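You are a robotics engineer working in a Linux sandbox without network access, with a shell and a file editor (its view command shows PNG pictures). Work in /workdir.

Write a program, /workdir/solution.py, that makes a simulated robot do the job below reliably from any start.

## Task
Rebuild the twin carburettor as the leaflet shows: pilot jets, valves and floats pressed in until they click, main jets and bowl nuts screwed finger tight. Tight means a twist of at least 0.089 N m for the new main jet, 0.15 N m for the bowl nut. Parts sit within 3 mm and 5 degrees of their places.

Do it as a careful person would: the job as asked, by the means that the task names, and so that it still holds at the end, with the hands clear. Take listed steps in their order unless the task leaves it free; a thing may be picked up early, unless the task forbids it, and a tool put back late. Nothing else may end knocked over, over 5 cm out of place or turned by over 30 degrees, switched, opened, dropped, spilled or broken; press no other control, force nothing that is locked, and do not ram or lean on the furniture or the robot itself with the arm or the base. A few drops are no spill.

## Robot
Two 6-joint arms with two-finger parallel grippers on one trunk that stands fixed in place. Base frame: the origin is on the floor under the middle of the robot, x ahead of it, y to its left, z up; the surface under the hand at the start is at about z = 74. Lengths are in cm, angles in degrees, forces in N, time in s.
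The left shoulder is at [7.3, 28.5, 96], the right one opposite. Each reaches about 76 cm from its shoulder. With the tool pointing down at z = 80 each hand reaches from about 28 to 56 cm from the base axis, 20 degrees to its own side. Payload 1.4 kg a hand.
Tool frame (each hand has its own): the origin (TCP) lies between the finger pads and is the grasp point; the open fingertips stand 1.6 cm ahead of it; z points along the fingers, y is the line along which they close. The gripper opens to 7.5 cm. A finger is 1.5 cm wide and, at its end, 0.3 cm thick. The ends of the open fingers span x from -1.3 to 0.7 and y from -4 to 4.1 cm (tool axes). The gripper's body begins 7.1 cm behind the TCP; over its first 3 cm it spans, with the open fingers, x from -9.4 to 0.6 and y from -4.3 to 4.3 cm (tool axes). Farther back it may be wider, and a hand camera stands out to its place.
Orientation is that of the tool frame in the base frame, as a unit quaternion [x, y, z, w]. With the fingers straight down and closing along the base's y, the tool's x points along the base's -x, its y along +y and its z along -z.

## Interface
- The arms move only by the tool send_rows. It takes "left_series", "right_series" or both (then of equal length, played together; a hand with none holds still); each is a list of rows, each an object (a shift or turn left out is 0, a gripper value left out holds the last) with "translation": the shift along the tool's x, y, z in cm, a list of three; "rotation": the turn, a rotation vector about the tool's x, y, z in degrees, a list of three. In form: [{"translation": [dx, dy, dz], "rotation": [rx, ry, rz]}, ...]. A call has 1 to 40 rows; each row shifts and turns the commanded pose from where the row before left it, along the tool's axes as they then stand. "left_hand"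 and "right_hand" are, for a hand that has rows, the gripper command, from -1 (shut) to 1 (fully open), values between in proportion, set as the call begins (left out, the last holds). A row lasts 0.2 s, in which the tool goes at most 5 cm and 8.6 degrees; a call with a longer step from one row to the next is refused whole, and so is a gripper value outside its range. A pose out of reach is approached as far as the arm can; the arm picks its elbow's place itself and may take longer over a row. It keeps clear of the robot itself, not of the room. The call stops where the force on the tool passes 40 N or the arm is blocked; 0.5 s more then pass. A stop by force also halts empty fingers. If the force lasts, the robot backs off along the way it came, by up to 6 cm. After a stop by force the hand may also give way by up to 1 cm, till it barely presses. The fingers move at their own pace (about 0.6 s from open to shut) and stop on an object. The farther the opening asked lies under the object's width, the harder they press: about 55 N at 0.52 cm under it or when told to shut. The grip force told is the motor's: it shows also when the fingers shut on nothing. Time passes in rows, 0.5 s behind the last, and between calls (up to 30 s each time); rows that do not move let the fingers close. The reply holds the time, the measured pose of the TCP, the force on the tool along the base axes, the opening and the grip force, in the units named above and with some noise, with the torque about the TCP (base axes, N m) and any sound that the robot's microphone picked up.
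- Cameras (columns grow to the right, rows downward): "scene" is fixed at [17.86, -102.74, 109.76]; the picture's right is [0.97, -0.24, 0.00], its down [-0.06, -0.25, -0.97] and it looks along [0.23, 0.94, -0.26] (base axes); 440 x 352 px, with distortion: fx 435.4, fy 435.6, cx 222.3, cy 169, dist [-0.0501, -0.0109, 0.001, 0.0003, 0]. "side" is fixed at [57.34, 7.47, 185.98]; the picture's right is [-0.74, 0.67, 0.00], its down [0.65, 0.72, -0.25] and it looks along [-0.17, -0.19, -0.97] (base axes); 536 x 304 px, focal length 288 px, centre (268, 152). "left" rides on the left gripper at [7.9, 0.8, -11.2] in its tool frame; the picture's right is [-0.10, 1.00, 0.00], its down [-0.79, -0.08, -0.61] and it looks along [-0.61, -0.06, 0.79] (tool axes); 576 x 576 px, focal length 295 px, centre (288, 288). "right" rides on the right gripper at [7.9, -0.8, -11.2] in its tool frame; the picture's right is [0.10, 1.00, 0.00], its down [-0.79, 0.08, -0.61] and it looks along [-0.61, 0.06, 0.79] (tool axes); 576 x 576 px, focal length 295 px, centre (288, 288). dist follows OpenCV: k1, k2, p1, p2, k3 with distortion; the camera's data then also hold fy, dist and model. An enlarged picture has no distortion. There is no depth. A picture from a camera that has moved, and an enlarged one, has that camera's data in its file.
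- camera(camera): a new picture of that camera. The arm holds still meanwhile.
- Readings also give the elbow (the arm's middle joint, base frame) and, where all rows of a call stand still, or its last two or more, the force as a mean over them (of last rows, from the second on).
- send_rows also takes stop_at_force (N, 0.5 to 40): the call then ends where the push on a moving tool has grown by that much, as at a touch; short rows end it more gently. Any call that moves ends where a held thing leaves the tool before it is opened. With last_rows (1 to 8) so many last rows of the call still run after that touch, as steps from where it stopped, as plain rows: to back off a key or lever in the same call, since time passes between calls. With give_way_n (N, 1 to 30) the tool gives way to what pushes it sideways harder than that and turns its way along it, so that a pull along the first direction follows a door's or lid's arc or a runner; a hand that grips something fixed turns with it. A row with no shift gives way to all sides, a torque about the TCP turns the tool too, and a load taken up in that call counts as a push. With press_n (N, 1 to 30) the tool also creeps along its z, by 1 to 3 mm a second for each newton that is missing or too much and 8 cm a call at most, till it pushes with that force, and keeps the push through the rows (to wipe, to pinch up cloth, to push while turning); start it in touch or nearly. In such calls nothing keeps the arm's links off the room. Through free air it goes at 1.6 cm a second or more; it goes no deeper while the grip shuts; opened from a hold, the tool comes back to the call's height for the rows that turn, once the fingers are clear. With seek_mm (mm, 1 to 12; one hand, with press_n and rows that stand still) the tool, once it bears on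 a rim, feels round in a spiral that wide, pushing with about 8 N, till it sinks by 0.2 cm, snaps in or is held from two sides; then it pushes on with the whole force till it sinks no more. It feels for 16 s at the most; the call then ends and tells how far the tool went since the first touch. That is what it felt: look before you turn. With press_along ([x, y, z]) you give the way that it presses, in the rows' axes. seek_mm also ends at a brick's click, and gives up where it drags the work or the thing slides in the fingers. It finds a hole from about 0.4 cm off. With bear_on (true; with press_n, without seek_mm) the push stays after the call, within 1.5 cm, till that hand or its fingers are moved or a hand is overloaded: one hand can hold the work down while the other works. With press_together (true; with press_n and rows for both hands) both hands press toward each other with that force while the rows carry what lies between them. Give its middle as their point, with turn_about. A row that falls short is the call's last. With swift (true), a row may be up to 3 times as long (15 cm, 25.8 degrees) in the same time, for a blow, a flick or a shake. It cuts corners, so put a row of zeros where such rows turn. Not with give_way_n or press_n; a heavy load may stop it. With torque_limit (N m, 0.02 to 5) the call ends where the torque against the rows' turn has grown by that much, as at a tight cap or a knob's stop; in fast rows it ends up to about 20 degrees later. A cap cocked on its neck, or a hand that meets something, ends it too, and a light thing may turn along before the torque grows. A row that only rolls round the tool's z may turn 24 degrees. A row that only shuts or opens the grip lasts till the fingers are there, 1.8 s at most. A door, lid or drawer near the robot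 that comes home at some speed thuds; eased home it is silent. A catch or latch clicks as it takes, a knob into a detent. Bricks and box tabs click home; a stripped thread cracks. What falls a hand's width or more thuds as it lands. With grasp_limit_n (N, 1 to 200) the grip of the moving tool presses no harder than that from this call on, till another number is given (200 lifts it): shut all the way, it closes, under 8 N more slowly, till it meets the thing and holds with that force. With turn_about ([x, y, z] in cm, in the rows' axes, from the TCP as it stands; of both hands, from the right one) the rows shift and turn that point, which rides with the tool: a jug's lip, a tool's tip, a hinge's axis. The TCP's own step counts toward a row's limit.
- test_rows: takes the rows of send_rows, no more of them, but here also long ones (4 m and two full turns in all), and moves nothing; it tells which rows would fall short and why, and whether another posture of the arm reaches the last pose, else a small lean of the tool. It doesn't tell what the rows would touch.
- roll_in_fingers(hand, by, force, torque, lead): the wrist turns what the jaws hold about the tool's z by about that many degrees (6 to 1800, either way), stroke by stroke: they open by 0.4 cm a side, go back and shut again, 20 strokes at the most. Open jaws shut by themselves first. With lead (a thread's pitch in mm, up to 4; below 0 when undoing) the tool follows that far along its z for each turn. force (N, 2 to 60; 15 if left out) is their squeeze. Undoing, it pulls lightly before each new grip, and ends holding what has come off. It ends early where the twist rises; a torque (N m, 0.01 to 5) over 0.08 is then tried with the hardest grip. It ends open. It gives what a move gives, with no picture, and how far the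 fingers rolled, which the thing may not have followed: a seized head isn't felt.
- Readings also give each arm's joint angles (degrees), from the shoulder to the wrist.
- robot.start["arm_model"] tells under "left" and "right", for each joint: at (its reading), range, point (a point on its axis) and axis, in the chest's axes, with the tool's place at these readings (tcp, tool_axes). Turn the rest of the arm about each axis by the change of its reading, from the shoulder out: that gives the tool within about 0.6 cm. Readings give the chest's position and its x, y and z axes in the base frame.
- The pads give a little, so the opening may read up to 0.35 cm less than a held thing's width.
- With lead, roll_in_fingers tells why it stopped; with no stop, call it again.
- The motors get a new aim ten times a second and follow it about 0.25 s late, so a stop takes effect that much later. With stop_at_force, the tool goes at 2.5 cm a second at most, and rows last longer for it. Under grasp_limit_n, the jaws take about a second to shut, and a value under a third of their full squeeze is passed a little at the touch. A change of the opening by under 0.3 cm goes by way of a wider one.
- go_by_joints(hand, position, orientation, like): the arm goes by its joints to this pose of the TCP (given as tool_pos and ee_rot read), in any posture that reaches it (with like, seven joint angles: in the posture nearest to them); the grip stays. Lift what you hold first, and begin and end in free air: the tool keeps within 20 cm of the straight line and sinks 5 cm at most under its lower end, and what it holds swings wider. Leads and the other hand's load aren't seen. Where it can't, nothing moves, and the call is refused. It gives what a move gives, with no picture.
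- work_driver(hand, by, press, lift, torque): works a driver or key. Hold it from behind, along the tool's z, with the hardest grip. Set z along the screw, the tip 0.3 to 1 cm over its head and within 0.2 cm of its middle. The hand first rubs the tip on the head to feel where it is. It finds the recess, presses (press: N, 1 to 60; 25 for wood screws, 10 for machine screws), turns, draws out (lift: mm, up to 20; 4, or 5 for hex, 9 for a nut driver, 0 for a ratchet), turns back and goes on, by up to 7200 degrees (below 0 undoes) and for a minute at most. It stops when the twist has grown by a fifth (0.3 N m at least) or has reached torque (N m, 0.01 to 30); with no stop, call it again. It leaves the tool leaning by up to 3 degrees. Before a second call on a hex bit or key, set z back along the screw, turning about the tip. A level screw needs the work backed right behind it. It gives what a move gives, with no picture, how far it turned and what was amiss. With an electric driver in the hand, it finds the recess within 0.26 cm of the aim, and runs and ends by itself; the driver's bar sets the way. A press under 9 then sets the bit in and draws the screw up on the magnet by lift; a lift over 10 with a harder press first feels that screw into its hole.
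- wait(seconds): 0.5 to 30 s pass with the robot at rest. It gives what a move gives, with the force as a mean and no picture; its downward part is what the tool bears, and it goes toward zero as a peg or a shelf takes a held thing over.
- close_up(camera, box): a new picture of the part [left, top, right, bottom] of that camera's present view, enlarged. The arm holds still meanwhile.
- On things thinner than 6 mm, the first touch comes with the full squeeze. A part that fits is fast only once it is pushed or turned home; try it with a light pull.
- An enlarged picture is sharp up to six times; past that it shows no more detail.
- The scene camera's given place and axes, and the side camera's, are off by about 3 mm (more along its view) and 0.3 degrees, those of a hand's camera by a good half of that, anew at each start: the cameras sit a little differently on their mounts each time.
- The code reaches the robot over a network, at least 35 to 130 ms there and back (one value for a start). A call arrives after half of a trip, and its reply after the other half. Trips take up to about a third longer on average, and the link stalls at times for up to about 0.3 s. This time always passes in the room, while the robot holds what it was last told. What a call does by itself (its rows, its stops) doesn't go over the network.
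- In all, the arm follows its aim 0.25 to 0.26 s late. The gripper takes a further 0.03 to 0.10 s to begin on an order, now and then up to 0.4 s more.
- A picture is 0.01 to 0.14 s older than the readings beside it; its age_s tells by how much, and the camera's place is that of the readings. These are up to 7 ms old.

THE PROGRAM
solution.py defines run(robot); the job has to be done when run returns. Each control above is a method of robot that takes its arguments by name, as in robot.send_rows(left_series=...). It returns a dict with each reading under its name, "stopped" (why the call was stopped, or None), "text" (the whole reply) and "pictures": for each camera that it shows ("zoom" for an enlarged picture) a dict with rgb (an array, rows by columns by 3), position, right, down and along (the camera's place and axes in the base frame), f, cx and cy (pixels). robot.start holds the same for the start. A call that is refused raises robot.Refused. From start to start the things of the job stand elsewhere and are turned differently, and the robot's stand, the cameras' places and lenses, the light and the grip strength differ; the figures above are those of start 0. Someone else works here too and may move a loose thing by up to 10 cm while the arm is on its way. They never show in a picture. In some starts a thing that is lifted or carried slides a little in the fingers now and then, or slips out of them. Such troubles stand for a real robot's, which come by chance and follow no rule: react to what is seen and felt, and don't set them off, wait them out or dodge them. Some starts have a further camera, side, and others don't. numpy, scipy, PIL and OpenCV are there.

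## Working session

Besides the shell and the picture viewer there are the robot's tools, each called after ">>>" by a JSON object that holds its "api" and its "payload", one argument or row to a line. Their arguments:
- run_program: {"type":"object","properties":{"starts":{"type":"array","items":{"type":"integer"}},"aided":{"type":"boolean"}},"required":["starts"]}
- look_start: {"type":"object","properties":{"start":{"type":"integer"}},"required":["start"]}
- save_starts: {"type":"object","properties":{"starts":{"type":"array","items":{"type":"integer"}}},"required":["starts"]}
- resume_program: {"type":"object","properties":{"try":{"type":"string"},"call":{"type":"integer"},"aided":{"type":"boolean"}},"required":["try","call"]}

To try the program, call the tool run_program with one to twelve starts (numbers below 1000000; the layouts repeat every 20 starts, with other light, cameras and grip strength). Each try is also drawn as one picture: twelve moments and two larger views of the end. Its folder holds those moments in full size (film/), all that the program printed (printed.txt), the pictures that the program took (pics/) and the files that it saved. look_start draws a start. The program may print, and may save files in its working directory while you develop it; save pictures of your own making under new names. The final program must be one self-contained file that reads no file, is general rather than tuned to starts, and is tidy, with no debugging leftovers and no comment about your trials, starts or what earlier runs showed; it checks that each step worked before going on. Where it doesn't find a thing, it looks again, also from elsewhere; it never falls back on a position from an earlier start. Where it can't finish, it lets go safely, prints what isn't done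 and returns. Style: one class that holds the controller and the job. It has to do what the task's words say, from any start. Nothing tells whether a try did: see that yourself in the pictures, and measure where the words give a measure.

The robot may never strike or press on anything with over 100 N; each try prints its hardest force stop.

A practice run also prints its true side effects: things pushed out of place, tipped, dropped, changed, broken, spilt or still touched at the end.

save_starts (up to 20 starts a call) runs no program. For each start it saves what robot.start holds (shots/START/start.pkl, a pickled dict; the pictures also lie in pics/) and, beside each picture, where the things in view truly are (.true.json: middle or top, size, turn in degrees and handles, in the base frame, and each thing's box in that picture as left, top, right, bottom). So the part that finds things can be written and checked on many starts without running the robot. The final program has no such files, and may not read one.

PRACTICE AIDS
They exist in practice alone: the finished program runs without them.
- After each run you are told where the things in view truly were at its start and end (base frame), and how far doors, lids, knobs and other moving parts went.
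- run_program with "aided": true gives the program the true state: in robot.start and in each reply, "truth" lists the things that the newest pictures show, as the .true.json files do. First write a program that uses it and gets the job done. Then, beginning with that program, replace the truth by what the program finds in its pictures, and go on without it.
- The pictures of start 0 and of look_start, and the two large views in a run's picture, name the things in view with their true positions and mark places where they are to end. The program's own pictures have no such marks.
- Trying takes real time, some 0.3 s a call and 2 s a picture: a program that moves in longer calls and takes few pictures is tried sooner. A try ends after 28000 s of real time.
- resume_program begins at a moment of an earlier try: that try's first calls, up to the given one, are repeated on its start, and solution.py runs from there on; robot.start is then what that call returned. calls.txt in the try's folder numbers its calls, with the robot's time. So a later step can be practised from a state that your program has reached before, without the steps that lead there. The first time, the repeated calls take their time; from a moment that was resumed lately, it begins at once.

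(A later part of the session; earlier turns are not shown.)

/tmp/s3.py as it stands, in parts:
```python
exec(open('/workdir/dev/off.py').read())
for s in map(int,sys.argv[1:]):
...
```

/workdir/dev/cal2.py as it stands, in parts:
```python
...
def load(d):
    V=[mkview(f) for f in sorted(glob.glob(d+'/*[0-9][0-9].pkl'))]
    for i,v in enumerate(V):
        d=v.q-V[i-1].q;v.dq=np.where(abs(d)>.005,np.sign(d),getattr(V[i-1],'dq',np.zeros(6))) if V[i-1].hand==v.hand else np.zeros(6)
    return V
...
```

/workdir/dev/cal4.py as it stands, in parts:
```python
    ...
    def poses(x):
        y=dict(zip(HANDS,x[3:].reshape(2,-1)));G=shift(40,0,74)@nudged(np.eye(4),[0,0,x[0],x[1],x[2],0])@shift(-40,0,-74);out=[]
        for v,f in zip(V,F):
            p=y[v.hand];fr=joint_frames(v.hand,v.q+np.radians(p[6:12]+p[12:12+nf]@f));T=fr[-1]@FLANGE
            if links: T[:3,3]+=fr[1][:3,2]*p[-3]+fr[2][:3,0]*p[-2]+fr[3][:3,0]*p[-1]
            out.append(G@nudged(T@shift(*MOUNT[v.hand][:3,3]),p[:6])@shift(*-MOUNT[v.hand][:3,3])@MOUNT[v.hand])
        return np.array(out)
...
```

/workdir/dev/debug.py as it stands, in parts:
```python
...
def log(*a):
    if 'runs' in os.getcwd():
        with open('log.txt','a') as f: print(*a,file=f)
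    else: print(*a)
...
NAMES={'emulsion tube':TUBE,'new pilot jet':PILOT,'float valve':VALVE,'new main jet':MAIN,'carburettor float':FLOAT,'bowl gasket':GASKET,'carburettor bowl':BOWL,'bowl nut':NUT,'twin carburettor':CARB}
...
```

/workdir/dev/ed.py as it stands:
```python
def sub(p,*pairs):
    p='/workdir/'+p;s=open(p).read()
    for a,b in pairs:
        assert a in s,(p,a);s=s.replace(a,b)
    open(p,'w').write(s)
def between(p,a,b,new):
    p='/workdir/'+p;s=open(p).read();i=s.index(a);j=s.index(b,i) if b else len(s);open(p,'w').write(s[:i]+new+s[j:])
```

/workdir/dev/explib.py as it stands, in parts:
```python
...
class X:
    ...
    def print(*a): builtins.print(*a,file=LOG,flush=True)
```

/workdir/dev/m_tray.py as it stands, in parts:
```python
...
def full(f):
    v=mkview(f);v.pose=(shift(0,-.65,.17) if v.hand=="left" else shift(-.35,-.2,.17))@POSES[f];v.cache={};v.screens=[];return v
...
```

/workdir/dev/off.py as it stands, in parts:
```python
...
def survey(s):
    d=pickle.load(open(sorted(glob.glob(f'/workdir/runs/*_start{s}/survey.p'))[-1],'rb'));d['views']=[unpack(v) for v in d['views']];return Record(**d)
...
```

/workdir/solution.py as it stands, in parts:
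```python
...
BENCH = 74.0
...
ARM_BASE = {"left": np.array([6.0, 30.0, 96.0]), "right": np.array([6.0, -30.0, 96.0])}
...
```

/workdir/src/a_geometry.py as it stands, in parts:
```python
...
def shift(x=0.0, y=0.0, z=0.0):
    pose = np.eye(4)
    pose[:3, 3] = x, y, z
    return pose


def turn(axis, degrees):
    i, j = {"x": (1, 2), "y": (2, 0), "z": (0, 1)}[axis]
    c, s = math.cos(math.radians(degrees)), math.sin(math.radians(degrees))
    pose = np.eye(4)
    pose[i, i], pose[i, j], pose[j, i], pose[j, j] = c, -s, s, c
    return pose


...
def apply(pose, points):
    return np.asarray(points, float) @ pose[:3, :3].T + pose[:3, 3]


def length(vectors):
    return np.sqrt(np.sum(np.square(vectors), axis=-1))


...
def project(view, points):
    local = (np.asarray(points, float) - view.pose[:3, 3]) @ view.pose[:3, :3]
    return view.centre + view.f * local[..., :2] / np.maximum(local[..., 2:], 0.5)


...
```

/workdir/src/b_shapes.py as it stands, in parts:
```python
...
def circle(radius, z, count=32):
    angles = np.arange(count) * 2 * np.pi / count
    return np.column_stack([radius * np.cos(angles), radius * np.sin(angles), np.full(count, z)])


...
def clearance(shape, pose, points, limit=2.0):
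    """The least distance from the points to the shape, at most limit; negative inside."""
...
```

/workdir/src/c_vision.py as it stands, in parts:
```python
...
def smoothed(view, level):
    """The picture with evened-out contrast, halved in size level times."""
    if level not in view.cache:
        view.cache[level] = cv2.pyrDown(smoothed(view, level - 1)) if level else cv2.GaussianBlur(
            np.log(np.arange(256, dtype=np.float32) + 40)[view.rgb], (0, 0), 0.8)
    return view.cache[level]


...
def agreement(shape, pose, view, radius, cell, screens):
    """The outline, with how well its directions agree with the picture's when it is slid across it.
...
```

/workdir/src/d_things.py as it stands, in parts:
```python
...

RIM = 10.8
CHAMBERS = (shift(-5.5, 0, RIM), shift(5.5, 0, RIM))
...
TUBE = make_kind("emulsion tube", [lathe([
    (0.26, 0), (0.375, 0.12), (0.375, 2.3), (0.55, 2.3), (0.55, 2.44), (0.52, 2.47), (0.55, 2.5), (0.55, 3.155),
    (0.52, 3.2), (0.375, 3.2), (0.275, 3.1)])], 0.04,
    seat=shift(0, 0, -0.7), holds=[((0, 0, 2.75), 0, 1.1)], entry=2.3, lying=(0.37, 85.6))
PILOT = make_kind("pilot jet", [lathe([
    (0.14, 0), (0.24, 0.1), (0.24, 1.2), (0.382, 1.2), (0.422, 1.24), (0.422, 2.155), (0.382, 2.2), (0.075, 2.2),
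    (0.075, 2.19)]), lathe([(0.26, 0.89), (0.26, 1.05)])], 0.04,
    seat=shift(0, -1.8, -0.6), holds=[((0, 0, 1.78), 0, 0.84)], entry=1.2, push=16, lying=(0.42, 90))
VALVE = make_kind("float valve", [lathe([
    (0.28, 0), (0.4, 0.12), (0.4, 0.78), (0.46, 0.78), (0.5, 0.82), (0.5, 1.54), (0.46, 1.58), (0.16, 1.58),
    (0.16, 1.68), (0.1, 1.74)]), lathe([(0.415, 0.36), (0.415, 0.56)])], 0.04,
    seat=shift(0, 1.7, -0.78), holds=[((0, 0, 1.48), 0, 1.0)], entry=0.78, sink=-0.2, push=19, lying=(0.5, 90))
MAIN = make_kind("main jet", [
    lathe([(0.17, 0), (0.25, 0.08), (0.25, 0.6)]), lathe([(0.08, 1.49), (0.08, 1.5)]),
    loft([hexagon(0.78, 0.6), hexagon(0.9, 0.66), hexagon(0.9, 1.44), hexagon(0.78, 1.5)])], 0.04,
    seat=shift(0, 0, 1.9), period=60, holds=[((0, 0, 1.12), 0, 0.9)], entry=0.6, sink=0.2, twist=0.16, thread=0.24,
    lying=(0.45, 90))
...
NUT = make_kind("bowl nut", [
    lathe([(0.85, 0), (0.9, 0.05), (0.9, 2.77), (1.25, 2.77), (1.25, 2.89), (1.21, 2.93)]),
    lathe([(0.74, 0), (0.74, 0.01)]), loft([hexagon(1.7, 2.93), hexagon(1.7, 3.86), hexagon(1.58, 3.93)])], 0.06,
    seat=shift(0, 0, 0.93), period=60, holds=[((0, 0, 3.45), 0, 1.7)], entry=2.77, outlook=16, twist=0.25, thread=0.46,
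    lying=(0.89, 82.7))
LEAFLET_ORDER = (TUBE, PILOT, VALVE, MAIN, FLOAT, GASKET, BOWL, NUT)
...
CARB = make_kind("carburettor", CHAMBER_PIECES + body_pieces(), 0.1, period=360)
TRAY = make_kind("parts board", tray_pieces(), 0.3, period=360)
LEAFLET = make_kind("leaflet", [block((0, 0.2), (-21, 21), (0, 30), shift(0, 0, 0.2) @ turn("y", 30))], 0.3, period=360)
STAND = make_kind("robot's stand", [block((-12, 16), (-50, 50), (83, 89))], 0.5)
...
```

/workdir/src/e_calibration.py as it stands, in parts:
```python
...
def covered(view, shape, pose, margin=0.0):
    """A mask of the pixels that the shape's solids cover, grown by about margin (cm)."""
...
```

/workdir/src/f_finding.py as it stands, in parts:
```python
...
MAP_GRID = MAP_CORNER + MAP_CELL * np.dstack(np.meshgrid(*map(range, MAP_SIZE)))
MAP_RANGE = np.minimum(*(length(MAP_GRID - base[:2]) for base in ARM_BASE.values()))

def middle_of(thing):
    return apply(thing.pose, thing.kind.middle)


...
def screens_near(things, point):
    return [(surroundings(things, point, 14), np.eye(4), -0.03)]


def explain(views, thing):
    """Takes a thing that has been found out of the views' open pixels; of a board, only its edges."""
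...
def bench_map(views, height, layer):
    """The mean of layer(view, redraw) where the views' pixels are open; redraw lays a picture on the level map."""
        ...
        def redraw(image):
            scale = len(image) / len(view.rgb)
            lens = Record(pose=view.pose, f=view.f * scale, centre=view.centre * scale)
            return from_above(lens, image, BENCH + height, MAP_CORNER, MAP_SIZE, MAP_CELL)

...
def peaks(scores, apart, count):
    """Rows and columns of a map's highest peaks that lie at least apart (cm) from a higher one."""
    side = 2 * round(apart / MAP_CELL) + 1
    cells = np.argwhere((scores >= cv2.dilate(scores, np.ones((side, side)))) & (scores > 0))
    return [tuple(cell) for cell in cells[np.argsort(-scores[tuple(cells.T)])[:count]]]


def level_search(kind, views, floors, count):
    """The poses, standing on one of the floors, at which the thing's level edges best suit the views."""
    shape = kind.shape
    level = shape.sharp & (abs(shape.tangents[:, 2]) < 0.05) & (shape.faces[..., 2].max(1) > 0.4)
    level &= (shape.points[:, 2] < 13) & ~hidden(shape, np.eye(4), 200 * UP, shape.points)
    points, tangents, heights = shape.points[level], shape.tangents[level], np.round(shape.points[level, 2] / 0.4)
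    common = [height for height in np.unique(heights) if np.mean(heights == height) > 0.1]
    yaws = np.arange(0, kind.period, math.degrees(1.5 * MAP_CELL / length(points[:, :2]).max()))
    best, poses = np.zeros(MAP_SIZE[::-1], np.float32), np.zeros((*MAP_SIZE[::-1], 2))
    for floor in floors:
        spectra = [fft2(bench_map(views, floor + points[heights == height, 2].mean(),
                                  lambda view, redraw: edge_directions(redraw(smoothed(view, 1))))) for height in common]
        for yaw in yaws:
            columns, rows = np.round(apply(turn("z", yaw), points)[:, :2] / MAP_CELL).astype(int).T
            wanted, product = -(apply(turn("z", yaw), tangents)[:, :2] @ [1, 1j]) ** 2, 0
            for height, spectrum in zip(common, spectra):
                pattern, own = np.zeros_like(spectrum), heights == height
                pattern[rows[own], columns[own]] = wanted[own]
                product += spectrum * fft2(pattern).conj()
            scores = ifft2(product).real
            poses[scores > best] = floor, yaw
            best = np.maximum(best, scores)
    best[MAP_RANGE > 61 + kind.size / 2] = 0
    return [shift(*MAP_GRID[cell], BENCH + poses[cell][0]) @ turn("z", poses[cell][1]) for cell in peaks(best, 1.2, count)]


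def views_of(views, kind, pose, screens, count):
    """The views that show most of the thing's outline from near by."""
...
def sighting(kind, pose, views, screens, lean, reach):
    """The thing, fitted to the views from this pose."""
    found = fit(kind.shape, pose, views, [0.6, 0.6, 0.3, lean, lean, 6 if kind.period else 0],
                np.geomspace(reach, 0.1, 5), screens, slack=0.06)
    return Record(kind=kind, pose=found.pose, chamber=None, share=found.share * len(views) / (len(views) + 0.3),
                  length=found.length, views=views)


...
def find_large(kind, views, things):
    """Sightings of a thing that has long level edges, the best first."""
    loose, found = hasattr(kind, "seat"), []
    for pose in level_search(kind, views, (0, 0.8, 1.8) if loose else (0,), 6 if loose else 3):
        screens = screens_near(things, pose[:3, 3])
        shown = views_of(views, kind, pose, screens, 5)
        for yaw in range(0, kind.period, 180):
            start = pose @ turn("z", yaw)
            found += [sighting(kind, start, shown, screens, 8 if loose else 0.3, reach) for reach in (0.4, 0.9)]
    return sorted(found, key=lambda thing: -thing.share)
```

```bash
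cd /workdir && python - <<'E'
import sys;sys.path.insert(0,'/workdir/dev')
from ed import *
sub('src/f_finding.py',("def level_search(kind, views, floors, count):","def level_search(kind, views, floors, area, count):"),
("    best[MAP_RANGE > 61 + kind.size / 2] = 0\n    return [shift(*MAP_GRID[cell], BENCH + poses[cell][0]) @ turn(\"z\", poses[cell][1]) for cell in peaks(best, 1.2, count)]",
 "    return [shift(*MAP_GRID[cell], BENCH + poses[cell][0]) @ turn(\"z\", poses[cell][1])\n            for cell in peaks(best * area, 1.2, count)]"),
("""    for pose in level_search(kind, views, (0, 0.8, 1.8) if loose else (0,), 6 if loose else 3):""",
"""    area = MAP_GRID[..., 0] > max(thing.pose[0, 3] for thing in things) if kind is LEAFLET else WITHIN_REACH
    for pose in level_search(kind, views, (0, 0.8, 1.8) if loose else (0,), area, 6 if loose else 3):"""),
("MAP_RANGE = np.minimum(*(length(MAP_GRID - base[:2]) for base in ARM_BASE.values()))","WITHIN_REACH = np.minimum(*(length(MAP_GRID - base[:2]) for base in ARM_BASE.values())) < 65"))
E
sed -i 's/MAP_RANGE/WITHIN_REACH/' /tmp/s3.py; (python /tmp/s3.py 0 1 2 3 4 5 6 7 8 9 >/tmp/a.txt & python /tmp/s3.py 10 11 12 13 14 15 16 17 18 19 > /tmp/b.txt; wait); for k in carb part leaf gask bowl floa; do cat /tmp/a.txt /tmp/b.txt | grep $k | cut -c4-8,13-80 | awk '{print NR-1, $0}' | tr -s ' ' | paste - - ; done
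```

```text
0 carb 0.57 d0.3 y-0 t0/0 | 0.44 d1.5 y180 t0/0	1 carb 0.59 d1.6 y-1 t0/0 | 0.48 d0.7 y179 t0/0
2 carb 0.56 d2.0 y-2 t0/0 | 0.45 d1.2 y178 t0/0	3 carb 0.58 d0.9 y-1 t0/0 | 0.46 d1.0 y179 t0/0
4 carb 0.59 d1.2 y-1 t0/0 | 0.48 d0.4 y179 t0/0	5 carb 0.60 d0.3 y-0 t0/0 | 0.47 d1.9 y180 t0/0
6 carb 0.57 d0.3 y-0 t0/0 | 0.48 d1.2 y180 t0/0	7 carb 0.63 d1.4 y-0 t0/0 | 0.50 d0.3 y180 t0/0
8 carb 0.54 d0.9 y-1 t0/0 | 0.42 d1.3 y179 t0/0	9 carb 0.54 d1.0 y-2 t0/0 | 0.44 d1.9 y178 t0/0
10 carb 0.52 d1.6 y1 t0/0 | 0.42 d1.2 y-178 t0/0	11 carb 0.57 d0.8 y1 t0/0 | 0.45 d1.7 y-179 t0/0
12 carb 0.64 d0.5 y0 t0/0 | 0.53 d1.5 y-180 t0/0	13 carb 0.57 d1.4 y1 t0/0 | 0.45 d0.4 y-179 t0/0
14 carb 0.57 d1.0 y-0 t0/0 | 0.47 d0.7 y180 t0/0	15 carb 0.62 d1.6 y-2 t0/0 | 0.49 d1.7 y178 t0/0
16 carb 0.58 d0.5 y-0 t0/0 | 0.47 d2.1 y180 t0/0	17 carb 0.61 d2.0 y-2 t0/0 | 0.48 d1.8 y178 t0/0
18 carb 0.61 d1.7 y0 t0/0 | 0.48 d0.3 y-180 t0/0	19 carb 0.58 d0.1 y0 t0/0 | 0.45 d1.6 y-180 t0/0
0 part 0.76 48,14 y-90 | 0.71 46,-36 y-88 | 0.33 52,14 y90	1 part 0.69 41,-26 y-91 | 0.67 41,24 y-91 | 0.24 43,-29 y-1
2 part 0.70 38,18 y-92 | 0.65 36,-32 y-92 | 0.26 38,-34 y-2	3 part 0.73 47,14 y-91 | 0.68 47,-36 y-91 | 0.33 43,14 y89
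4 part 0.74 31,18 y-90 | 0.69 31,-31 y-91 | 0.32 35,18 y90	5 part 0.71 43,14 y-90 | 0.71 44,-35 y-93 | 0.30 48,14 y90
6 part 0.75 48,14 y-90 | 0.67 47,-36 y-90 | 0.32 45,-36 y-90	7 part 0.66 36,-31 y-90 | 0.65 36,19 y-90 | 0.26 41,19 y90
8 part 0.69 35,-37 y-89 | 0.68 38,13 y-91 | 0.28 34,14 y-91	9 part 0.68 44,22 y-94 | 0.64 42,-27 y-92 | 0.37 47,21 y86
10 part 0.64 41,25 y-88 | 0.62 42,-25 y-88 | 0.28 45,25 y92	11 part 0.70 39,-35 y-87 | 0.70 40,19 y-90 | 0.29 41,-37 y2
12 part 0.72 38,-41 y-90 | 0.66 38,9 y-90 | 0.29 42,9 y90	13 part 0.67 35,-26 y-84 | 0.64 36,24 y-89 | 0.30 39,-25 y96
14 part 0.74 46,31 y-97 | 0.65 44,-22 y-90 | 0.25 35,-22 y90	15 part 0.68 43,18 y-92 | 0.68 43,-33 y-92 | 0.24 38,18 y88
16 part 0.66 39,21 y-89 | 0.63 37,-29 y-89 | 0.29 34,-29 y-89	17 part 0.77 47,28 y-92 | 0.70 45,-22 y-92 | 0.27 52,28 y88
18 part 0.70 36,14 y-90 | 0.64 36,-36 y-89 | 0.26 41,14 y90	19 part 0.73 51,-30 y-90 | 0.65 51,19 y-90 | 0.25 42,19 y90
0 leaf 0.92 66,3 y3 | 0.56 65,12 y3	1 leaf 0.78 63,14 y-3 | 0.47 63,14 y177
2 leaf 0.75 56,2 y-2 | 0.43 57,2 y178	3 leaf 0.73 64,-4 y-1 | 0.42 64,-4 y179
4 leaf 0.85 48,4 y3 | 0.35 48,4 y-176	5 leaf 0.77 60,1 y2 | 0.41 60,2 y-179
6 leaf 0.70 66,-3 y0 | 0.34 66,-3 y-179	7 leaf 0.79 52,6 y-4 | 0.47 52,3 y-4
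8 leaf 0.77 56,8 y-6 | 0.44 56,8 y174	9 leaf 0.79 59,15 y-6 | 0.62 59,16 y-7
10 leaf 0.73 58,21 y6 | 0.49 57,27 y6	11 leaf 0.79 56,-0 y1 | 0.48 56,-0 y-179
12 leaf 0.83 54,-2 y1 | 0.45 54,-2 y-179	13 leaf 0.76 53,11 y-4 | 0.54 51,-6 y-4
14 leaf 0.82 61,14 y-0 | 0.56 51,-72 y-90	15 leaf 0.80 60,11 y4 | 0.52 61,-5 y3
16 leaf 0.85 59,10 y-1 | 0.37 48,-14 y5	17 leaf 0.82 65,12 y-2 | 0.42 66,29 y-2
18 leaf 0.90 54,-1 y1 | 0.54 55,-1 y-180	19 leaf 0.86 72,9 y0 | 0.50 72,9 y179
0 gask 0.78 d0.9 y1 t0/0 | 0.73 d0.7 y0 t0/0 | 0.30 d9.9 y0 t1/0	1 gask 0.77 d0.7 y-1 t0/0 | 0.76 d1.3 y-1 t0/0 | 0.27 d16.9 y-86 t6/0
2 gask 0.76 d1.6 y-2 t0/0 | 0.72 d1.5 y-2 t0/0 | 0.30 d24.8 y19 t1/0	3 gask 0.76 d0.5 y-1 t0/0 | 0.74 d0.5 y-1 t0/0 | 0.25 d16.8 y-70 t13/0
4 gask 0.78 d0.8 y-1 t0/0 | 0.75 d0.5 y-1 t0/0 | 0.45 d9.6 y-1 t1/0	5 gask 0.78 d1.2 y1 t0/0 | 0.77 d1.1 y0 t0/0 | 0.32 d13.5 y13 t4/0
6 gask 0.75 d0.6 y-0 t0/0 | 0.73 d0.5 y-0 t0/0 | 0.45 d21.8 y-42 t0/0	7 gask 0.79 d0.6 y-0 t0/0 | 0.75 d0.7 y-0 t0/0 | 0.43 d19.6 y-8 t4/0
8 gask 0.76 d1.0 y-2 t0/0 | 0.75 d1.0 y-2 t0/0 | 0.32 d20.7 y-61 t0/0	9 gask 0.76 d1.7 y-2 t0/0 | 0.74 d1.1 y-2 t0/0 | 0.44 d18.0 y-31 t3/0
10 gask 0.76 d1.4 y2 t0/0 | 0.74 d1.4 y1 t0/0 | 0.44 d14.9 y5 t1/0	11 gask 0.76 d1.7 y2 t0/0 | 0.74 d0.9 y1 t0/0 | 0.44 d10.9 y2 t0/0
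12 gask 0.80 d0.7 y0 t0/0 | 0.77 d0.9 y0 t0/0 | 0.49 d27.7 y80 t0/0	13 gask 0.73 d0.5 y1 t0/0 | 0.73 d0.9 y0 t0/0 | 0.46 d10.4 y1 t0/0
14 gask 0.74 d0.4 y-0 t0/0 | 0.72 d0.2 y-0 t0/0 | 0.36 d10.0 y-23 t4/0	15 gask 0.75 d1.9 y-2 t0/0 | 0.74 d1.6 y-2 t0/0 | 0.47 d19.4 y-10 t7/0
16 gask 0.74 d1.4 y-0 t0/0 | 0.70 d1.0 y-1 t0/0 | 0.45 d12.6 y-0 t0/0	17 gask 0.79 d1.4 y-2 t0/0 | 0.75 d2.4 y-2 t0/0 | 0.47 d26.8 y-86 t0/0
18 gask 0.76 d1.1 y1 t0/0 | 0.73 d0.5 y1 t0/0 | 0.46 d12.2 y34 t1/0	19 gask 0.71 d0.8 y0 t0/0 | 0.68 d0.9 y0 t0/0 | 0.35 d13.9 y52 t2/0
0 bowl 0.63 d0.7 y0 t0/0 | 0.61 d0.8 y1 t1/0 | 0.21 d9.6 y90 t4/0	1 bowl 0.68 d1.2 y-1 t1/0 | 0.64 d0.6 y-0 t6/6 | 0.30 d19.0 y-4 t1/6
2 bowl 0.65 d1.8 y-1 t0/0 | 0.60 d1.4 y-2 t0/0 | 0.21 d10.3 y-5 t9/0	3 bowl 0.63 d0.6 y-1 t6/7 | 0.62 d0.4 y-1 t0/0 | 0.20 d17.4 y-15 t7/7
4 bowl 0.67 d0.7 y-0 t1/0 | 0.66 d0.6 y-1 t0/0 | 0.24 d10.1 y-90 t17/0	5 bowl 0.67 d1.1 y0 t7/7 | 0.66 d1.2 y-0 t1/0 | 0.27 d15.7 y2 t7/7
6 bowl 0.64 d0.7 y-1 t1/0 | 0.54 d0.4 y0 t5/5 | 0.31 d14.7 y-12 t2/5	7 bowl 0.65 d0.7 y0 t1/0 | 0.65 d0.6 y0 t8/9 | 0.26 d18.0 y-81 t4/9
8 bowl 0.63 d0.8 y-2 t0/0 | 0.62 d0.5 y-2 t0/0 | 0.28 d15.4 y-87 t6/0	9 bowl 0.61 d2.2 y-2 t1/0 | 0.60 d1.2 y-1 t6/5 | 0.33 d27.4 y-31 t5/0
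10 bowl 0.65 d1.3 y1 t1/0 | 0.58 d1.8 y2 t6/6 | 0.26 d11.8 y-70 t4/6	11 bowl 0.65 d0.9 y1 t0/0 | 0.62 d1.4 y2 t1/0 | 0.28 d9.6 y-86 t5/0
12 bowl 0.68 d0.5 y0 t5/5 | 0.68 d0.8 y0 t0/0 | 0.34 d19.8 y-2 t5/5	13 bowl 0.62 d0.5 y1 t0/0 | 0.59 d1.0 y1 t7/8 | 0.27 d9.6 y1 t2/0
14 bowl 0.62 d0.5 y-1 t6/6 | 0.57 d0.2 y-1 t1/0 | 0.24 d11.1 y-68 t6/0	15 bowl 0.65 d1.6 y-2 t1/0 | 0.63 d1.7 y-2 t7/7 | 0.27 d29.8 y30 t10/7
16 bowl 0.62 d1.6 y-0 t9/9 | 0.57 d1.1 y-1 t1/0 | 0.34 d26.4 y-88 t20/0	17 bowl 0.73 d1.4 y-2 t1/0 | 0.66 d2.7 y-2 t0/0 | 0.25 d1.5 y-2 t2/0
18 bowl 0.67 d1.2 y1 t1/0 | 0.57 d0.7 y1 t1/0 | 0.30 d13.5 y59 t4/0	19 bowl 0.62 d0.8 y0 t1/0 | 0.60 d1.0 y-0 t9/8 | 0.20 d6.6 y-5 t7/0
0 floa 0.69 d0.6 y-0 t1/0 | 0.68 d0.7 y0 t0/0 | 0.58 d1.6 y180 t0/0	1 floa 0.70 d1.5 y-1 t1/0 | 0.66 d0.5 y-1 t1/0 | 0.59 d2.2 y179 t1/0
2 floa 0.71 d1.1 y-2 t1/0 | 0.66 d1.1 y-2 t0/0 | 0.59 d2.2 y178 t0/0	3 floa 0.74 d0.6 y-1 t0/0 | 0.71 d0.3 y-0 t0/0 | 0.61 d0.7 y179 t0/0
4 floa 0.73 d0.9 y-1 t10/11 | 0.68 d0.4 y-1 t0/0 | 0.58 d0.7 y179 t10/11	5 floa 0.69 d1.0 y0 t0/0 | 0.65 d1.3 y1 t0/0 | 0.60 d0.3 y-180 t0/0
6 floa 0.67 d0.6 y-1 t0/0 | 0.67 d0.5 y-0 t1/0 | 0.57 d1.2 y179 t0/0	7 floa 0.71 d0.7 y0 t0/0 | 0.71 d0.8 y-0 t1/0 | 0.62 d1.6 y-180 t0/0
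8 floa 0.63 d1.3 y-1 t1/0 | 0.63 d0.6 y-2 t0/0 | 0.53 d1.6 y178 t0/0	9 floa 0.65 d0.7 y-1 t11/11 | 0.64 d2.0 y-1 t0/0 | 0.54 d3.0 y179 t1/0
10 floa 0.67 d1.6 y1 t1/0 | 0.62 d1.7 y1 t0/0 | 0.56 d2.3 y-179 t1/0	11 floa 0.69 d0.9 y1 t10/10 | 0.63 d1.4 y1 t0/0 | 0.58 d0.6 y-179 t10/10
12 floa 0.71 d0.5 y0 t12/12 | 0.67 d0.9 y0 t0/0 | 0.64 d1.0 y-179 t12/12	13 floa 0.66 d0.7 y1 t0/0 | 0.61 d1.2 y1 t0/0 | 0.54 d0.6 y-179 t0/0
14 floa 0.70 d0.3 y-1 t0/0 | 0.64 d0.2 y-0 t0/0 | 0.59 d0.8 y179 t0/0	15 floa 0.70 d1.0 y-2 t0/0 | 0.68 d2.0 y-1 t14/14 | 0.58 d0.5 y178 t1/0
16 floa 0.67 d1.6 y-1 t0/0 | 0.58 d1.1 y-1 t1/0 | 0.55 d1.6 y179 t0/0	17 floa 0.71 d0.9 y-2 t0/0 | 0.70 d1.3 y-2 t1/0 | 0.62 d0.6 y178 t0/0
18 floa 0.71 d1.4 y0 t0/0 | 0.68 d0.9 y0 t0/0 | 0.60 d2.5 y-180 t0/0	19 floa 0.67 d0.8 y1 t0/0 | 0.62 d1.0 y0 t1/0 | 0.56 d0.8 y-179 t1/0
```

```bash
cd /workdir && cat >> src/f_finding.py <<'E'


def fine_detail(view, redraw):
    """How thickly sharp detail lies, as a logarithm: the parts have plenty and the bench has little."""
    if "detail" not in view.cache:
        fine = length(smoothed(view, 0) - cv2.GaussianBlur(smoothed(view, 0), (0, 0), 2)) ** 3
        view.cache["detail"] = np.log(cv2.GaussianBlur(view.open * fine / (fine + 0.05 ** 3), (0, 0), 6) + 0.02)
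    return redraw(view.cache["detail"]) - math.log(0.02)


def small_spots(views, count):
    """Points about which all views show sharp detail that nothing found so far accounts for."""
    heights = (0.6, 1.4, 2.2, 3.0, 3.9)
    maps = np.array([bench_map(views, height, fine_detail) for height in heights], np.float32)
    return [np.r_[MAP_GRID[cell], BENCH + heights[maps.argmax(0)[cell]], maps.max(0)[cell]]
            for cell in peaks(maps.max(0) * WITHIN_REACH, 0.9, count)]
E
cat > /tmp/lib4.py <<'E'
exec(open('/workdir/dev/off.py').read())
KN={k.name:k for k in LEAFLET_ORDER+(CARB,TRAY,LEAFLET,STAND)}
def prep(s):
    S=survey(s);V=S.views;things=[Record(kind=KN[n],pose=p,chamber=None) for n,p in pickle.load(open('/tmp/large%d.p'%s,'rb'))]
    for v in V:
        v.open=np.uint8(~covered(v,*v.screens[0][:2],0.25));v.open[:4]=v.open[-4:]=0;v.open[:,:4]=v.open[:,-4:]=0
        d=np.dstack([MAP_GRID,np.full(WITHIN_REACH.shape,BENCH+5)])-v.pose[:3,3];v.near=np.uint8((d@v.pose[:3,2]>5)&(length(d)<58))
    for t in things[1:]: explain(V,t)
    return S,V,things,aligned(S,things)
def aligned(S,things):
    A=[];B=[]
    for g in things:
        if g.kind.name in('gasket','bowl','float'):
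            A.append(min((t['centre'] for t in S.truth if NAMES.get(t['name']) is g.kind),key=lambda c:length(c-middle_of(g)))[:2]);B.append(middle_of(g)[:2])
    M=cv2.estimateAffinePartial2D(np.array(A),np.array(B))[0]
    return [Record(kind=NAMES[t['name']],c=np.r_[M@np.r_[t['centre'][:2],1],t['centre'][2]],tilt=t['tilt'],yaw=t['yaw']) for t in S.truth if t['name'] in NAMES and NAMES[t['name']].size<6]
E
cat > /tmp/s4.py <<'E'
exec(open('/tmp/lib4.py').read())
for s in map(int,sys.argv[1:]):
    t=time.time();S,V,things,T=prep(s);t1=time.time();P=np.array(small_spots(V,80));o='%d %.0f+%.0fs:'%(s,t1-t,time.time()-t1)
    for g in T:
        d=length(P[:,:2]-g.c[:2]);i=d.argmin();o+=' %s%s #%d %.1f d%.1f,%.1f|'%(g.kind.name[0],'_'*(g.tilt>20),i,P[i,3],d[i],P[i,2]-g.c[2])
    print(o,flush=True)
E
(python /tmp/s4.py 0 1 2 3 4 5 6 7 8 9 >/tmp/a.txt & python /tmp/s4.py 10 11 12 13 14 15 16 17 18 19 > /tmp/b.txt; wait); cat /tmp/a.txt /tmp/b.txt
```

```text
0 1+1s: e #0 3.5 d0.1,1.4| e #16 2.9 d0.4,1.5| m #5 3.2 d0.0,0.4| p #2 3.3 d0.2,0.3| f #1 3.3 d0.1,0.5| b #3 3.3 d0.7,0.3| m #8 3.1 d0.2,0.4| p #18 2.8 d0.1,0.3| f #7 3.2 d0.0,0.5|
1 1+1s: e #0 3.5 d0.1,1.4| e #1 3.5 d0.1,1.4| m #18 3.1 d0.3,0.4| p #11 3.2 d0.0,1.1| f #4 3.3 d0.1,0.5| b #5 3.3 d0.8,0.3| m #13 3.2 d0.2,0.4| p #9 3.3 d0.2,0.3| f #8 3.3 d0.1,0.5|
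2 1+1s: e #0 3.4 d0.2,1.4| e #21 3.1 d0.3,0.6| m #10 3.2 d0.1,0.4| p #4 3.3 d0.2,0.3| f #1 3.4 d0.1,0.5| b #18 3.2 d0.8,0.3| m #15 3.2 d0.3,0.4| p #3 3.3 d0.2,0.3| f #22 3.1 d0.3,0.5|
3 1+1s: e #1 3.4 d0.3,1.5| e #0 3.5 d0.3,1.4| m #3 3.3 d0.0,0.4| p #2 3.3 d0.1,0.3| f #10 3.1 d0.1,-0.3| b #5 3.2 d0.6,0.3| m #4 3.2 d0.2,0.4| p #16 2.9 d0.1,0.3| f #11 3.1 d0.0,-0.3|
4 1+1s: e #10 3.3 d0.2,1.4| e #31 3.0 d0.2,1.4| m #13 3.2 d0.2,0.4| p #58 2.8 d0.3,1.1| f #9 3.3 d0.2,0.5| b #15 3.2 d0.7,0.3| m #12 3.2 d0.1,0.4| p #18 3.1 d0.1,0.3| f #40 2.9 d0.1,0.5|
5 1+1s: e #12 3.2 d0.2,0.6| e #0 3.4 d0.2,0.6| m #7 3.3 d0.1,0.4| p #3 3.3 d0.1,0.3| f #1 3.3 d0.1,0.5| b #8 3.3 d0.7,0.3| m #9 3.3 d0.0,0.4| p #11 3.2 d0.0,1.1| f #17 3.0 d0.1,-0.3|
6 1+1s: e_ #4 3.3 d0.3,0.1| e #0 3.4 d0.2,0.6| m #8 3.2 d0.0,0.4| p #3 3.3 d0.1,0.3| f #11 3.2 d0.2,-0.3| b #1 3.3 d0.6,0.3| m #10 3.2 d0.2,0.4| p #9 3.2 d0.2,0.3| f #13 3.1 d0.4,-0.3|
7 1+1s: e #7 3.3 d0.2,1.5| e #1 3.4 d0.3,0.6| m #8 3.3 d0.2,0.4| p #17 3.2 d0.4,0.3| f #2 3.3 d0.2,0.5| b #16 3.2 d0.9,1.2| m #14 3.3 d0.1,0.4| p #18 3.1 d0.2,0.3| f #3 3.3 d0.2,0.5|
8 1+1s: e #0 3.4 d0.2,1.4| e #32 2.9 d0.2,0.6| m #14 3.2 d0.2,0.4| p #12 3.2 d0.2,0.3| f #11 3.2 d0.0,0.5| b #10 3.2 d0.5,-0.5| m #15 3.2 d0.1,0.4| p #4 3.3 d0.1,0.3| f_ #40 2.8 d0.2,0.1|
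9 1+1s: e #61 2.6 d0.4,0.3| e #4 3.3 d0.1,1.4| m #15 3.2 d0.1,0.4| p #6 3.3 d0.1,0.3| f #17 3.1 d0.1,-0.3| b #14 3.2 d0.6,0.3| m #11 3.3 d0.1,0.4| p #18 3.1 d0.2,0.3| f #16 3.1 d0.0,-0.3|
10 1+1s: e #11 3.2 d0.3,1.5| e #7 3.3 d0.2,1.5| m #14 3.1 d0.0,0.4| p #13 3.2 d0.3,0.3| f #15 3.1 d0.2,-0.3| b #3 3.3 d0.8,0.3| m #12 3.2 d0.2,0.4| p #9 3.2 d0.3,0.3| f #6 3.3 d0.1,0.5|
11 1+1s: e #0 3.4 d0.0,1.4| e #24 3.0 d0.1,1.4| m #9 3.3 d0.2,0.4| p #12 3.2 d0.2,0.3| f #5 3.3 d0.1,0.5| b #2 3.3 d0.9,0.3| m #13 3.2 d0.1,0.4| p #18 3.1 d0.1,0.3| f_ #37 2.8 d0.1,0.1|
12 1+1s: e #0 3.4 d0.1,1.4| e #31 3.0 d0.2,1.4| m #12 3.3 d0.1,0.4| p_ #3 3.4 d0.3,0.2| f #9 3.3 d0.1,0.5| b #5 3.4 d0.5,0.3| m #17 3.2 d0.1,0.4| p #13 3.3 d0.1,1.1| f #18 3.2 d0.0,0.5|
13 1+1s: e #22 3.0 d0.1,0.6| e #2 3.3 d0.2,1.4| m #14 3.2 d0.1,0.4| p #12 3.2 d0.1,0.3| f #10 3.2 d0.2,0.5| b #4 3.3 d0.5,-0.5| m #15 3.1 d0.0,0.4| p #13 3.2 d0.2,0.3| f #18 3.1 d0.3,0.5|
14 1+1s: e #3 3.3 d0.2,1.4| e #0 3.5 d0.1,1.4| m #18 3.2 d0.1,0.4| p #12 3.2 d0.0,0.3| f #20 3.0 d0.3,0.5| b #17 3.2 d0.3,0.3| m #14 3.2 d0.2,0.4| p #1 3.4 d0.1,0.3| f #9 3.3 d0.1,0.5|
15 1+1s: e #0 3.4 d0.1,1.4| e #2 3.4 d0.2,1.4| m #7 3.3 d0.2,0.4| p #19 3.1 d0.4,0.3| f #1 3.4 d0.2,0.5| b #13 3.2 d1.0,1.2| m #8 3.3 d0.1,0.4| p #16 3.2 d0.1,0.3| f_ #17 3.2 d0.2,0.1|
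16 1+1s: e #1 3.4 d0.1,1.4| e #0 3.5 d0.1,1.4| m #7 3.3 d0.1,0.4| p #3 3.3 d0.2,0.3| f #11 3.2 d0.1,0.5| b #5 3.3 d0.3,-0.5| m #18 3.1 d0.2,0.4| p #36 3.0 d0.2,0.3| f_ #21 3.1 d0.4,0.1|
17 1+1s: e #10 3.2 d0.2,1.4| e #8 3.2 d0.3,1.5| m #6 3.2 d0.1,0.4| p #15 3.1 d0.0,0.3| f #5 3.2 d0.1,0.5| b #1 3.4 d0.6,0.3| m #4 3.3 d0.2,0.4| p #3 3.3 d0.2,0.3| f_ #2 3.4 d0.3,0.1|
18 1+1s: e #1 3.4 d0.2,1.4| e #0 3.5 d0.2,1.4| m #5 3.3 d0.2,0.4| p #2 3.3 d0.1,0.3| f #18 3.2 d0.3,0.5| b #14 3.2 d0.7,-0.5| m #20 3.2 d0.1,0.4| p #16 3.2 d0.1,1.1| f #28 2.9 d0.1,0.5|
19 1+1s: e #1 3.4 d0.1,1.4| e_ #0 3.4 d0.7,0.1| m #8 3.2 d0.3,0.4| p_ #6 3.2 d0.5,-0.2| f_ #5 3.2 d0.4,0.1| b #3 3.3 d0.5,0.3| m #7 3.2 d0.3,0.4| p #4 3.2 d0.2,0.3| f #10 3.0 d0.3,0.5|
```

```bash
cd /workdir && cat > /tmp/s4.py <<'E'
exec(open('/tmp/lib4.py').read())
def mk(a,b,p,sg,fl):
    def fd(view,redraw):
        key=(a,b,p,sg,fl)
        if key not in view.cache:
            fine=length(smoothed(view,0)-cv2.GaussianBlur(smoothed(view,0),(0,0),2));thr=a+b*np.median(fine[::4,::4]);fine=(fine/thr)**p
            view.cache[key]=np.log(cv2.GaussianBlur(view.open*fine/(fine+1),(0,0),sg)/fl+1)
        return redraw(view.cache[key])
    return fd
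PAR=[(.05,0,3,6,.02),(.1,0,3,6,.02),(.03,3,3,6,.02),(.03,3,4,6,.02),(.04,4,4,6,.01),(.03,3,4,8,.02),(.03,5,4,7,.005)]
for s in map(int,sys.argv[1:]):
    S,V,things,T=prep(s);o='%d:'%s
    for par in PAR:
        fine_detail=mk(*par);P=np.array(small_spots(V,120))
        o+=' %3d'%max(np.append(np.nonzero(length(P[:,:2]-g.c[:2])<(1.3 if g.kind is NUT else .9))[0],999)[0] for g in T)
    print(o,flush=True)
E
(python /tmp/s4.py 0 1 2 3 4 5 6 7 8 9 >/tmp/a.txt & python /tmp/s4.py 10 11 12 13 14 15 16 17 18 19 > /tmp/b.txt; wait); paste /tmp/a.txt /tmp/b.txt
```

```text
0:  18  18  17  17  18  16  16	10:  15  15  13  13  13  14  13
1:  18  18  19  21  18  20  17	11:  37  37  34  35  36  35  35
2:  22  27  21  21  22  24  24	12:  31  28  21  24  18  33  19
3:  16  19  17  17  18  20  17	13:  22  26  23  22  23  25  23
4:  58  82  58  63  61  50  55	14:  20  17  20  20  20  16  20
5:  17  24  23  22  24  21  24	15:  19  20  18  18  19  19  18
6:  13 999 999 999 999 999 999	16:  36  39  40  40  38  47  38
7:  18  23  19  18  20  15  18	17:  15  13  14  14  14  14  13
8:  40  37  33  33  33  34  32	18:  28  29  27  27  27  25  26
9:  61  37  43  39  35  53  33	19:  10  11   9   9   9  11  10
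```

```bash
cd /workdir && python - <<'E'
import sys;sys.path.insert(0,'/workdir/dev')
from ed import *
sub('src/f_finding.py',("BENCH + heights[maps.argmax(0)[cell]], maps.max(0)[cell]]","BENCH + heights[maps.argmax(0)[cell]]]"))
E
cat >> src/f_finding.py <<'E'


def floor_at(things, point):
    """The height of the bench, or of a board or its rack, under the point."""
    boards = [thing for thing in things if thing.kind is TRAY]
    return BENCH + max([0.0] + [height for board in boards for height in (0.8, 1.8, RACK)
                                if clearance(TRAY.shape, board.pose, [[*point[:2], BENCH + height - 0.4]]) < 0])


def resting_poses(kind, spot, floor, standing):
    """The ways in which a small part may stand, or else lie or stand on its head, with its middle over the spot."""
    facets = [turn("z", yaw) for yaw in range(0, kind.period or 1, 20)]
    if standing:
        poses = [shift(0, 0, -depth) @ facet for facet in facets
                 for depth in {0, kind.entry * (floor == BENCH + RACK)}]
    else:
        side = shift(-kind.height / 2, 0, kind.lying[0]) @ turn("y", kind.lying[1]) @ turn("z", 30)
        poses = [turn("z", yaw) @ side for yaw in range(0, 360, 20)]
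        poses += [shift(0, 0, kind.height) @ turn("y", 180) @ facet for facet in facets]
    poses = [shift(*spot[:2], floor) @ pose for pose in poses]
    return [pose for pose in poses if -1.1 < spot[2] - apply(pose, kind.middle)[2] < 0.9 + abs(pose[2, 2]) * kind.middle[2]]


def vote(kind, pose, views, screens):
    """The pose, moved on the level to where it suits all the views best, after its score."""
    moves = np.mgrid[-1.3:1.35:0.1, -1.3:1.35:0.1, :1].reshape(3, -1).T
    middle, total = apply(pose, kind.middle), np.zeros(len(moves))
    for view in views:
        if seen := agreement(kind.shape, pose, view, 2, 0.08, screens):
            steps = (project(view, middle + moves) - project(view, middle)) / seen.scale + seen.steps
            total += cv2.remap(seen.scores.copy(), steps[None].astype(np.float32), None, cv2.INTER_LINEAR)[0]
    return total.max() / len(views), shift(*moves[total.argmax()]) @ pose


def find_small(kinds, spot, views, things, standing):
    """Sightings of each of these small parts at the spot."""
    screens, found = screens_near(things, spot), []
    shown = views_of(views, VALVE, shift(*spot - VALVE.middle), screens, 4)
    floors = {floor_at(things, point) for point in spot + circle(0.7, 0, 4)}
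    for kind in kinds if shown else ():
        votes = [vote(kind, pose, shown, screens)
                 for floor in floors for pose in resting_poses(kind, spot, floor, standing)]
        for score, pose in sorted(votes, key=lambda item: -item[0])[:1 if standing else 3]:
            if score > 0.2:
                found.append(sighting(kind, pose, shown, screens, 0.5 if abs(pose[2, 2]) > 0.9 else 10, 0.25))
                found[-1].score = score
    return found
E
cat > /tmp/s5.py <<'E'
exec(open('/tmp/lib4.py').read())
for s in map(int,sys.argv[1:]):
    S,V,things,T=prep(s);P=small_spots(V,64);R=[];tt=[0,0]
    for i,p in enumerate(P):
        near=min(T,key=lambda g:length(g.c[:2]-p[:2]));near=near if length(near.c[:2]-p[:2])<1.5 else None
        F=[]
        for st in(1,0):
            if st or near or i<24:
                t=time.time();f=find_small((TUBE,PILOT,VALVE,MAIN,NUT),p,V,things,st);tt[st]+=time.time()-t
                F+=[(x.kind.name,st,x.share,x.score,x.length,len(x.views),x.pose) for x in f]
        R.append((p,near and (near.kind.name,near.tilt,near.c),F))
    pickle.dump(R,open('/tmp/small%d.p'%s,'wb'));print(s,tt,flush=True)
E
(python /tmp/s5.py 0 4 6 9 >/tmp/a.txt & python /tmp/s5.py 10 12 15 19 > /tmp/b.txt; wait); cat /tmp/a.txt /tmp/b.txt
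cat > /tmp/s6.py <<'E'
import pickle,sys,numpy as np
for s in map(int,sys.argv[1:]):
    R=pickle.load(open('/tmp/small%d.p'%s,'rb'));print('==',s);O=[]
    for i,(p,near,F) in enumerate(R):
        F=sorted(F,key=lambda f:-f[2]);seen=set();G=[]
        for f in F:
            k=f[0][0]+('^' if f[6][2,2]>.9 else 'v' if f[6][2,2]<-.9 else '_%d'%(round(np.degrees(np.arctan2(f[6][1,2],f[6][0,2]))/45)%8))
            if k not in seen: seen.add(k);G.append('%s %.0f/%.0f'%(k,f[2]*100,f[3]*100))
        if near or (F and F[0][2]>.42): O.append('#%d %s n%d: %s'%(i,near[0][0]+'_'*(near[1]>20) if near else '?%.0f,%.0f'%tuple(p[:2]),F[0][5] if F else 0,', '.join(G[:3])))
    for i in range(0,len(O),3): print(' | '.join(O[i:i+3]))
E
python /tmp/s6.py 0 4 6 9 10 12 15 19
```

```text
Traceback (most recent call last):
  File "/tmp/s5.py", line 9, in <module>
    t=time.time();f=find_small((TUBE,PILOT,VALVE,MAIN,NUT),p,V,things,st);tt[st]+=time.time()-t
                    ~~~~~~~~~~^^^^^^^^^^^^^^^^^^^^^^^^^^^^^^^^^^^^^^^^^^^
  File "/tmp/all_5297.py", line 886, in find_small
    floors = {floor_at(things, point) for point in spot + circle(0.7, 0, 4)}
              ~~~~~~~~^^^^^^^^^^^^^^^
  File "/tmp/all_5297.py", line 853, in floor_at
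    return BENCH + max([0.0] + [height for board in boards for height in (0.8, 1.8, RACK)
                                                                                    ^^^^
NameError: name 'RACK' is not defined
Traceback (most recent call last):
  File "/tmp/s5.py", line 9, in <module>
    t=time.time();f=find_small((TUBE,PILOT,VALVE,MAIN,NUT),p,V,things,st);tt[st]+=time.time()-t
                    ~~~~~~~~~~^^^^^^^^^^^^^^^^^^^^^^^^^^^^^^^^^^^^^^^^^^^
  File "/tmp/all_5298.py", line 886, in find_small
    floors = {floor_at(things, point) for point in spot + circle(0.7, 0, 4)}
              ~~~~~~~~^^^^^^^^^^^^^^^
  File "/tmp/all_5298.py", line 853, in floor_at
    return BENCH + max([0.0] + [height for board in boards for height in (0.8, 1.8, RACK)
                                                                                    ^^^^
NameError: name 'RACK' is not defined
Traceback (most recent call last):
  File "/tmp/s6.py", line 3, in <module>
    R=pickle.load(open('/tmp/small%d.p'%s,'rb'));print('==',s);O=[]
                  ~~~~^^^^^^^^^^^^^^^^^^^^^^^^^
FileNotFoundError: [Errno 2] No such file or directory: '/tmp/small0.p'
```

```bash
cd /workdir && grep -q "^RACK" src/d_things.py || sed -i 's/^RIM = 10.8/RIM = 10.8\nRACK = 3.4/' src/d_things.py; cd /workdir; (python /tmp/s5.py 0 4 6 9 >/tmp/a.txt & python /tmp/s5.py 10 12 15 19 > /tmp/b.txt; wait); cat /tmp/a.txt /tmp/b.txt; python /tmp/s6.py 0 4 6 9 10 12 15 19
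```

```text
0 [7.966899871826172, 3.95760178565979]
4 [6.936161041259766, 4.230933427810669]
6 [10.753384828567505, 3.9680047035217285]
9 [7.750603437423706, 4.076138257980347]
10 [9.031607151031494, 3.9996087551116943]
12 [7.1511805057525635, 3.485438823699951]
15 [9.018012523651123, 3.9400110244750977]
19 [10.400083541870117, 4.023286819458008]
== 0
#0 e n4: e^ 64/64, p^ 32/36, ev 28/36 | #1 f n4: f^ 58/49, m^ 38/35, fv 36/55 | #2 p n4: p^ 68/71, m^ 42/28, f^ 34/28
#3 b n4: b^ 69/68, bv 37/45, e^ 24/21 | #5 m n4: p^ 68/66, f^ 62/61, m^ 60/52 | #7 f n4: f^ 59/52, m^ 39/35, fv 33/47
#8 m n4: p^ 67/60, m^ 61/44, f^ 55/47 | #10 ?51,-55 n3: b^ 64/59, bv 45/48, m^ 28/20 | #11 ?51,-54 n3: b^ 63/59, bv 45/47, e^ 27/25
#16 e n4: e^ 60/59, ev 35/40 | #18 p n2: p^ 64/60, fv 34/30, mv 30/24
== 4
#9 f n4: f^ 69/65, m^ 46/41, fv 39/53 | #10 e n4: e^ 63/73, p^ 36/25, ev 31/32 | #12 m n4: m^ 65/45, p^ 58/55, f^ 55/58
#13 m n4: m^ 63/43, p^ 61/56, f^ 56/58 | #15 b n4: b^ 69/68, bv 38/42, e^ 27/23 | #17 b n4: b^ 69/65, bv 38/42, e^ 27/22
#18 p n4: p^ 71/61, fv 36/32, f^ 32/38 | #22 ?38,-53 n3: b^ 70/68, bv 41/49, e^ 29/23 | #31 e n3: e^ 64/61, p^ 44/41, ev 37/33
#33 ?50,6 n4: e^ 44/51, b^ 30/30 | #40 f n3: f^ 55/50, m^ 40/32, fv 37/39 | #58 p n4: p^ 60/39, m^ 46/27, b_0 39/22
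== 6
#0 e n4: e^ 58/57, p^ 33/30, pv 28/27 | #1 b n4: b^ 68/68, bv 35/41, ev 26/26 | #2 b n4: b^ 68/66, bv 35/42, e_4 28/28
#3 p n4: p^ 69/65, m^ 34/28, pv 32/25 | #4 e_ n4: mv 34/23, m_7 33/21, f_7 32/29 | #5 ?34,-28 n4: b^ 69/69, bv 36/46
#8 m n4: p^ 66/64, m^ 60/52, f^ 60/60 | #9 p n4: p^ 69/71, fv 33/20, m^ 27/25 | #10 m n4: p^ 67/58, m^ 60/43, f^ 51/49
#11 f n4: f^ 63/52, m^ 44/36, fv 37/44 | #13 f n4: f^ 60/51, m^ 48/34, fv 36/30
== 9
#4 e n4: e^ 61/71, p^ 34/31, ev 31/30 | #6 p n4: p^ 69/68, fv 37/26, m^ 30/28 | #10 ?31,-8 n4: b^ 69/68, bv 40/46, e^ 23/20
#11 m n4: p^ 67/66, m^ 63/47, f^ 58/58 | #14 b n4: b^ 64/61, bv 41/41, e^ 24/21 | #15 m n4: p^ 66/65, m^ 59/48, f^ 54/55
#16 f n4: f^ 62/58, m^ 42/37, fv 38/52 | #17 f n4: f^ 66/58, m^ 45/34, fv 36/44 | #18 p n4: p^ 68/67, fv 35/23, m^ 28/23
#28 ?58,-2 n4: b^ 47/24, e^ 0/24 | #61 e n4: e^ 60/45, ev 33/26, p^ 31/28
== 10
#3 b n4: b^ 65/65, bv 32/41, ev 25/25 | #6 f n4: f^ 60/56, fv 44/53, m^ 41/38 | #7 e n4: e^ 59/59, ev 30/38
#8 ?35,-40 n4: bv 62/65, ev 31/30, b^ 28/24 | #9 p n4: p^ 68/61, fv 38/22, m^ 30/24 | #10 ?55,47 n4: f_0 49/24, e_6 39/31, p_4 36/24
#11 e n4: e^ 53/52, ev 31/31 | #12 m n4: p^ 62/59, m^ 61/44, f^ 54/51 | #13 p n4: p^ 66/63, m^ 30/22, fv 27/23
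#14 m n4: p^ 58/63, f^ 58/57, m^ 57/45 | #15 f n4: f^ 59/53, m^ 36/34, fv 35/52
== 12
#0 e n4: e^ 70/67, ev 31/30, p^ 30/28 | #3 p_ n4: p_0 55/32, p_4 41/21, e_4 35/30 | #5 b n4: b^ 72/71, bv 38/47
#9 f n4: f^ 65/55, m^ 44/36, fv 37/46 | #12 m n4: m^ 65/47, f^ 64/60, p^ 63/59 | #13 p n4: p^ 73/68, fv 28/25, m^ 27/25
#17 m n4: p^ 66/64, m^ 65/49, f^ 57/59 | #18 f n4: f^ 65/61, m^ 46/42, fv 38/50 | #23 ?56,-11 n4: e^ 80/67, b^ 42/42, bv 40/34
#31 e n3: e^ 63/63, p^ 39/44, pv 34/36 | #48 ?29,-54 n2: b^ 63/56, e^ 28/23
== 15
#0 e n4: e^ 64/67, p^ 35/27, ev 29/31 | #1 f n4: f^ 63/55, m^ 45/38, p^ 38/23 | #2 e n4: e^ 64/64, ev 28/28, pv 24/25
#7 m n4: p^ 68/65, m^ 60/49, f^ 55/60 | #8 m n4: p^ 70/68, m^ 64/54, f^ 54/60 | #10 ?29,-44 n4: b_7 43/36, e_3 32/23
#11 ?30,-46 n4: b_7 55/60, e_7 37/24, e_3 32/23 | #13 b n4: b^ 65/58, bv 38/51, ev 25/24 | #16 p n4: p^ 64/53, m^ 32/25, e_2 32/21
#17 f_ n4: ev 30/30, e_3 29/23, f_7 29/21 | #19 p n4: p^ 65/55, m^ 48/45, f^ 43/43
== 19
#0 e_ n4: m_2 38/22, e_2 33/29, f_4 30/26 | #1 e n4: e^ 62/63, p^ 30/29, ev 29/28 | #2 ?46,-50 n4: b_2 61/44, b_4 32/30, ev 28/24
#3 b n4: b^ 61/56, bv 37/46, ev 26/20 | #4 p n4: p^ 70/65, m^ 38/27, fv 37/26 | #5 f_ n4: e_1 29/21, ev 28/28, e_5 28/25
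#6 p_ n4: e_5 31/22, e_4 28/21, e_3 26/21 | #7 m n4: p^ 67/55, m^ 60/42, f^ 55/52 | #8 m n4: p^ 64/64, m^ 58/43, f^ 49/48
#10 f n4: f^ 63/54, m^ 44/35, fv 33/43 | #13 ?40,20 n4: b_0 45/35, e^ 40/20, e_4 35/32 | #17 ?40,14 n4: b_0 55/33, p^ 38/22, e_4 37/26
#24 ?40,-34 n4: p^ 74/21 | #25 ?40,-32 n4: p^ 79/21 | #48 ?40,-24 n4: m^ 67/34, f^ 55/39, p^ 29/46
```

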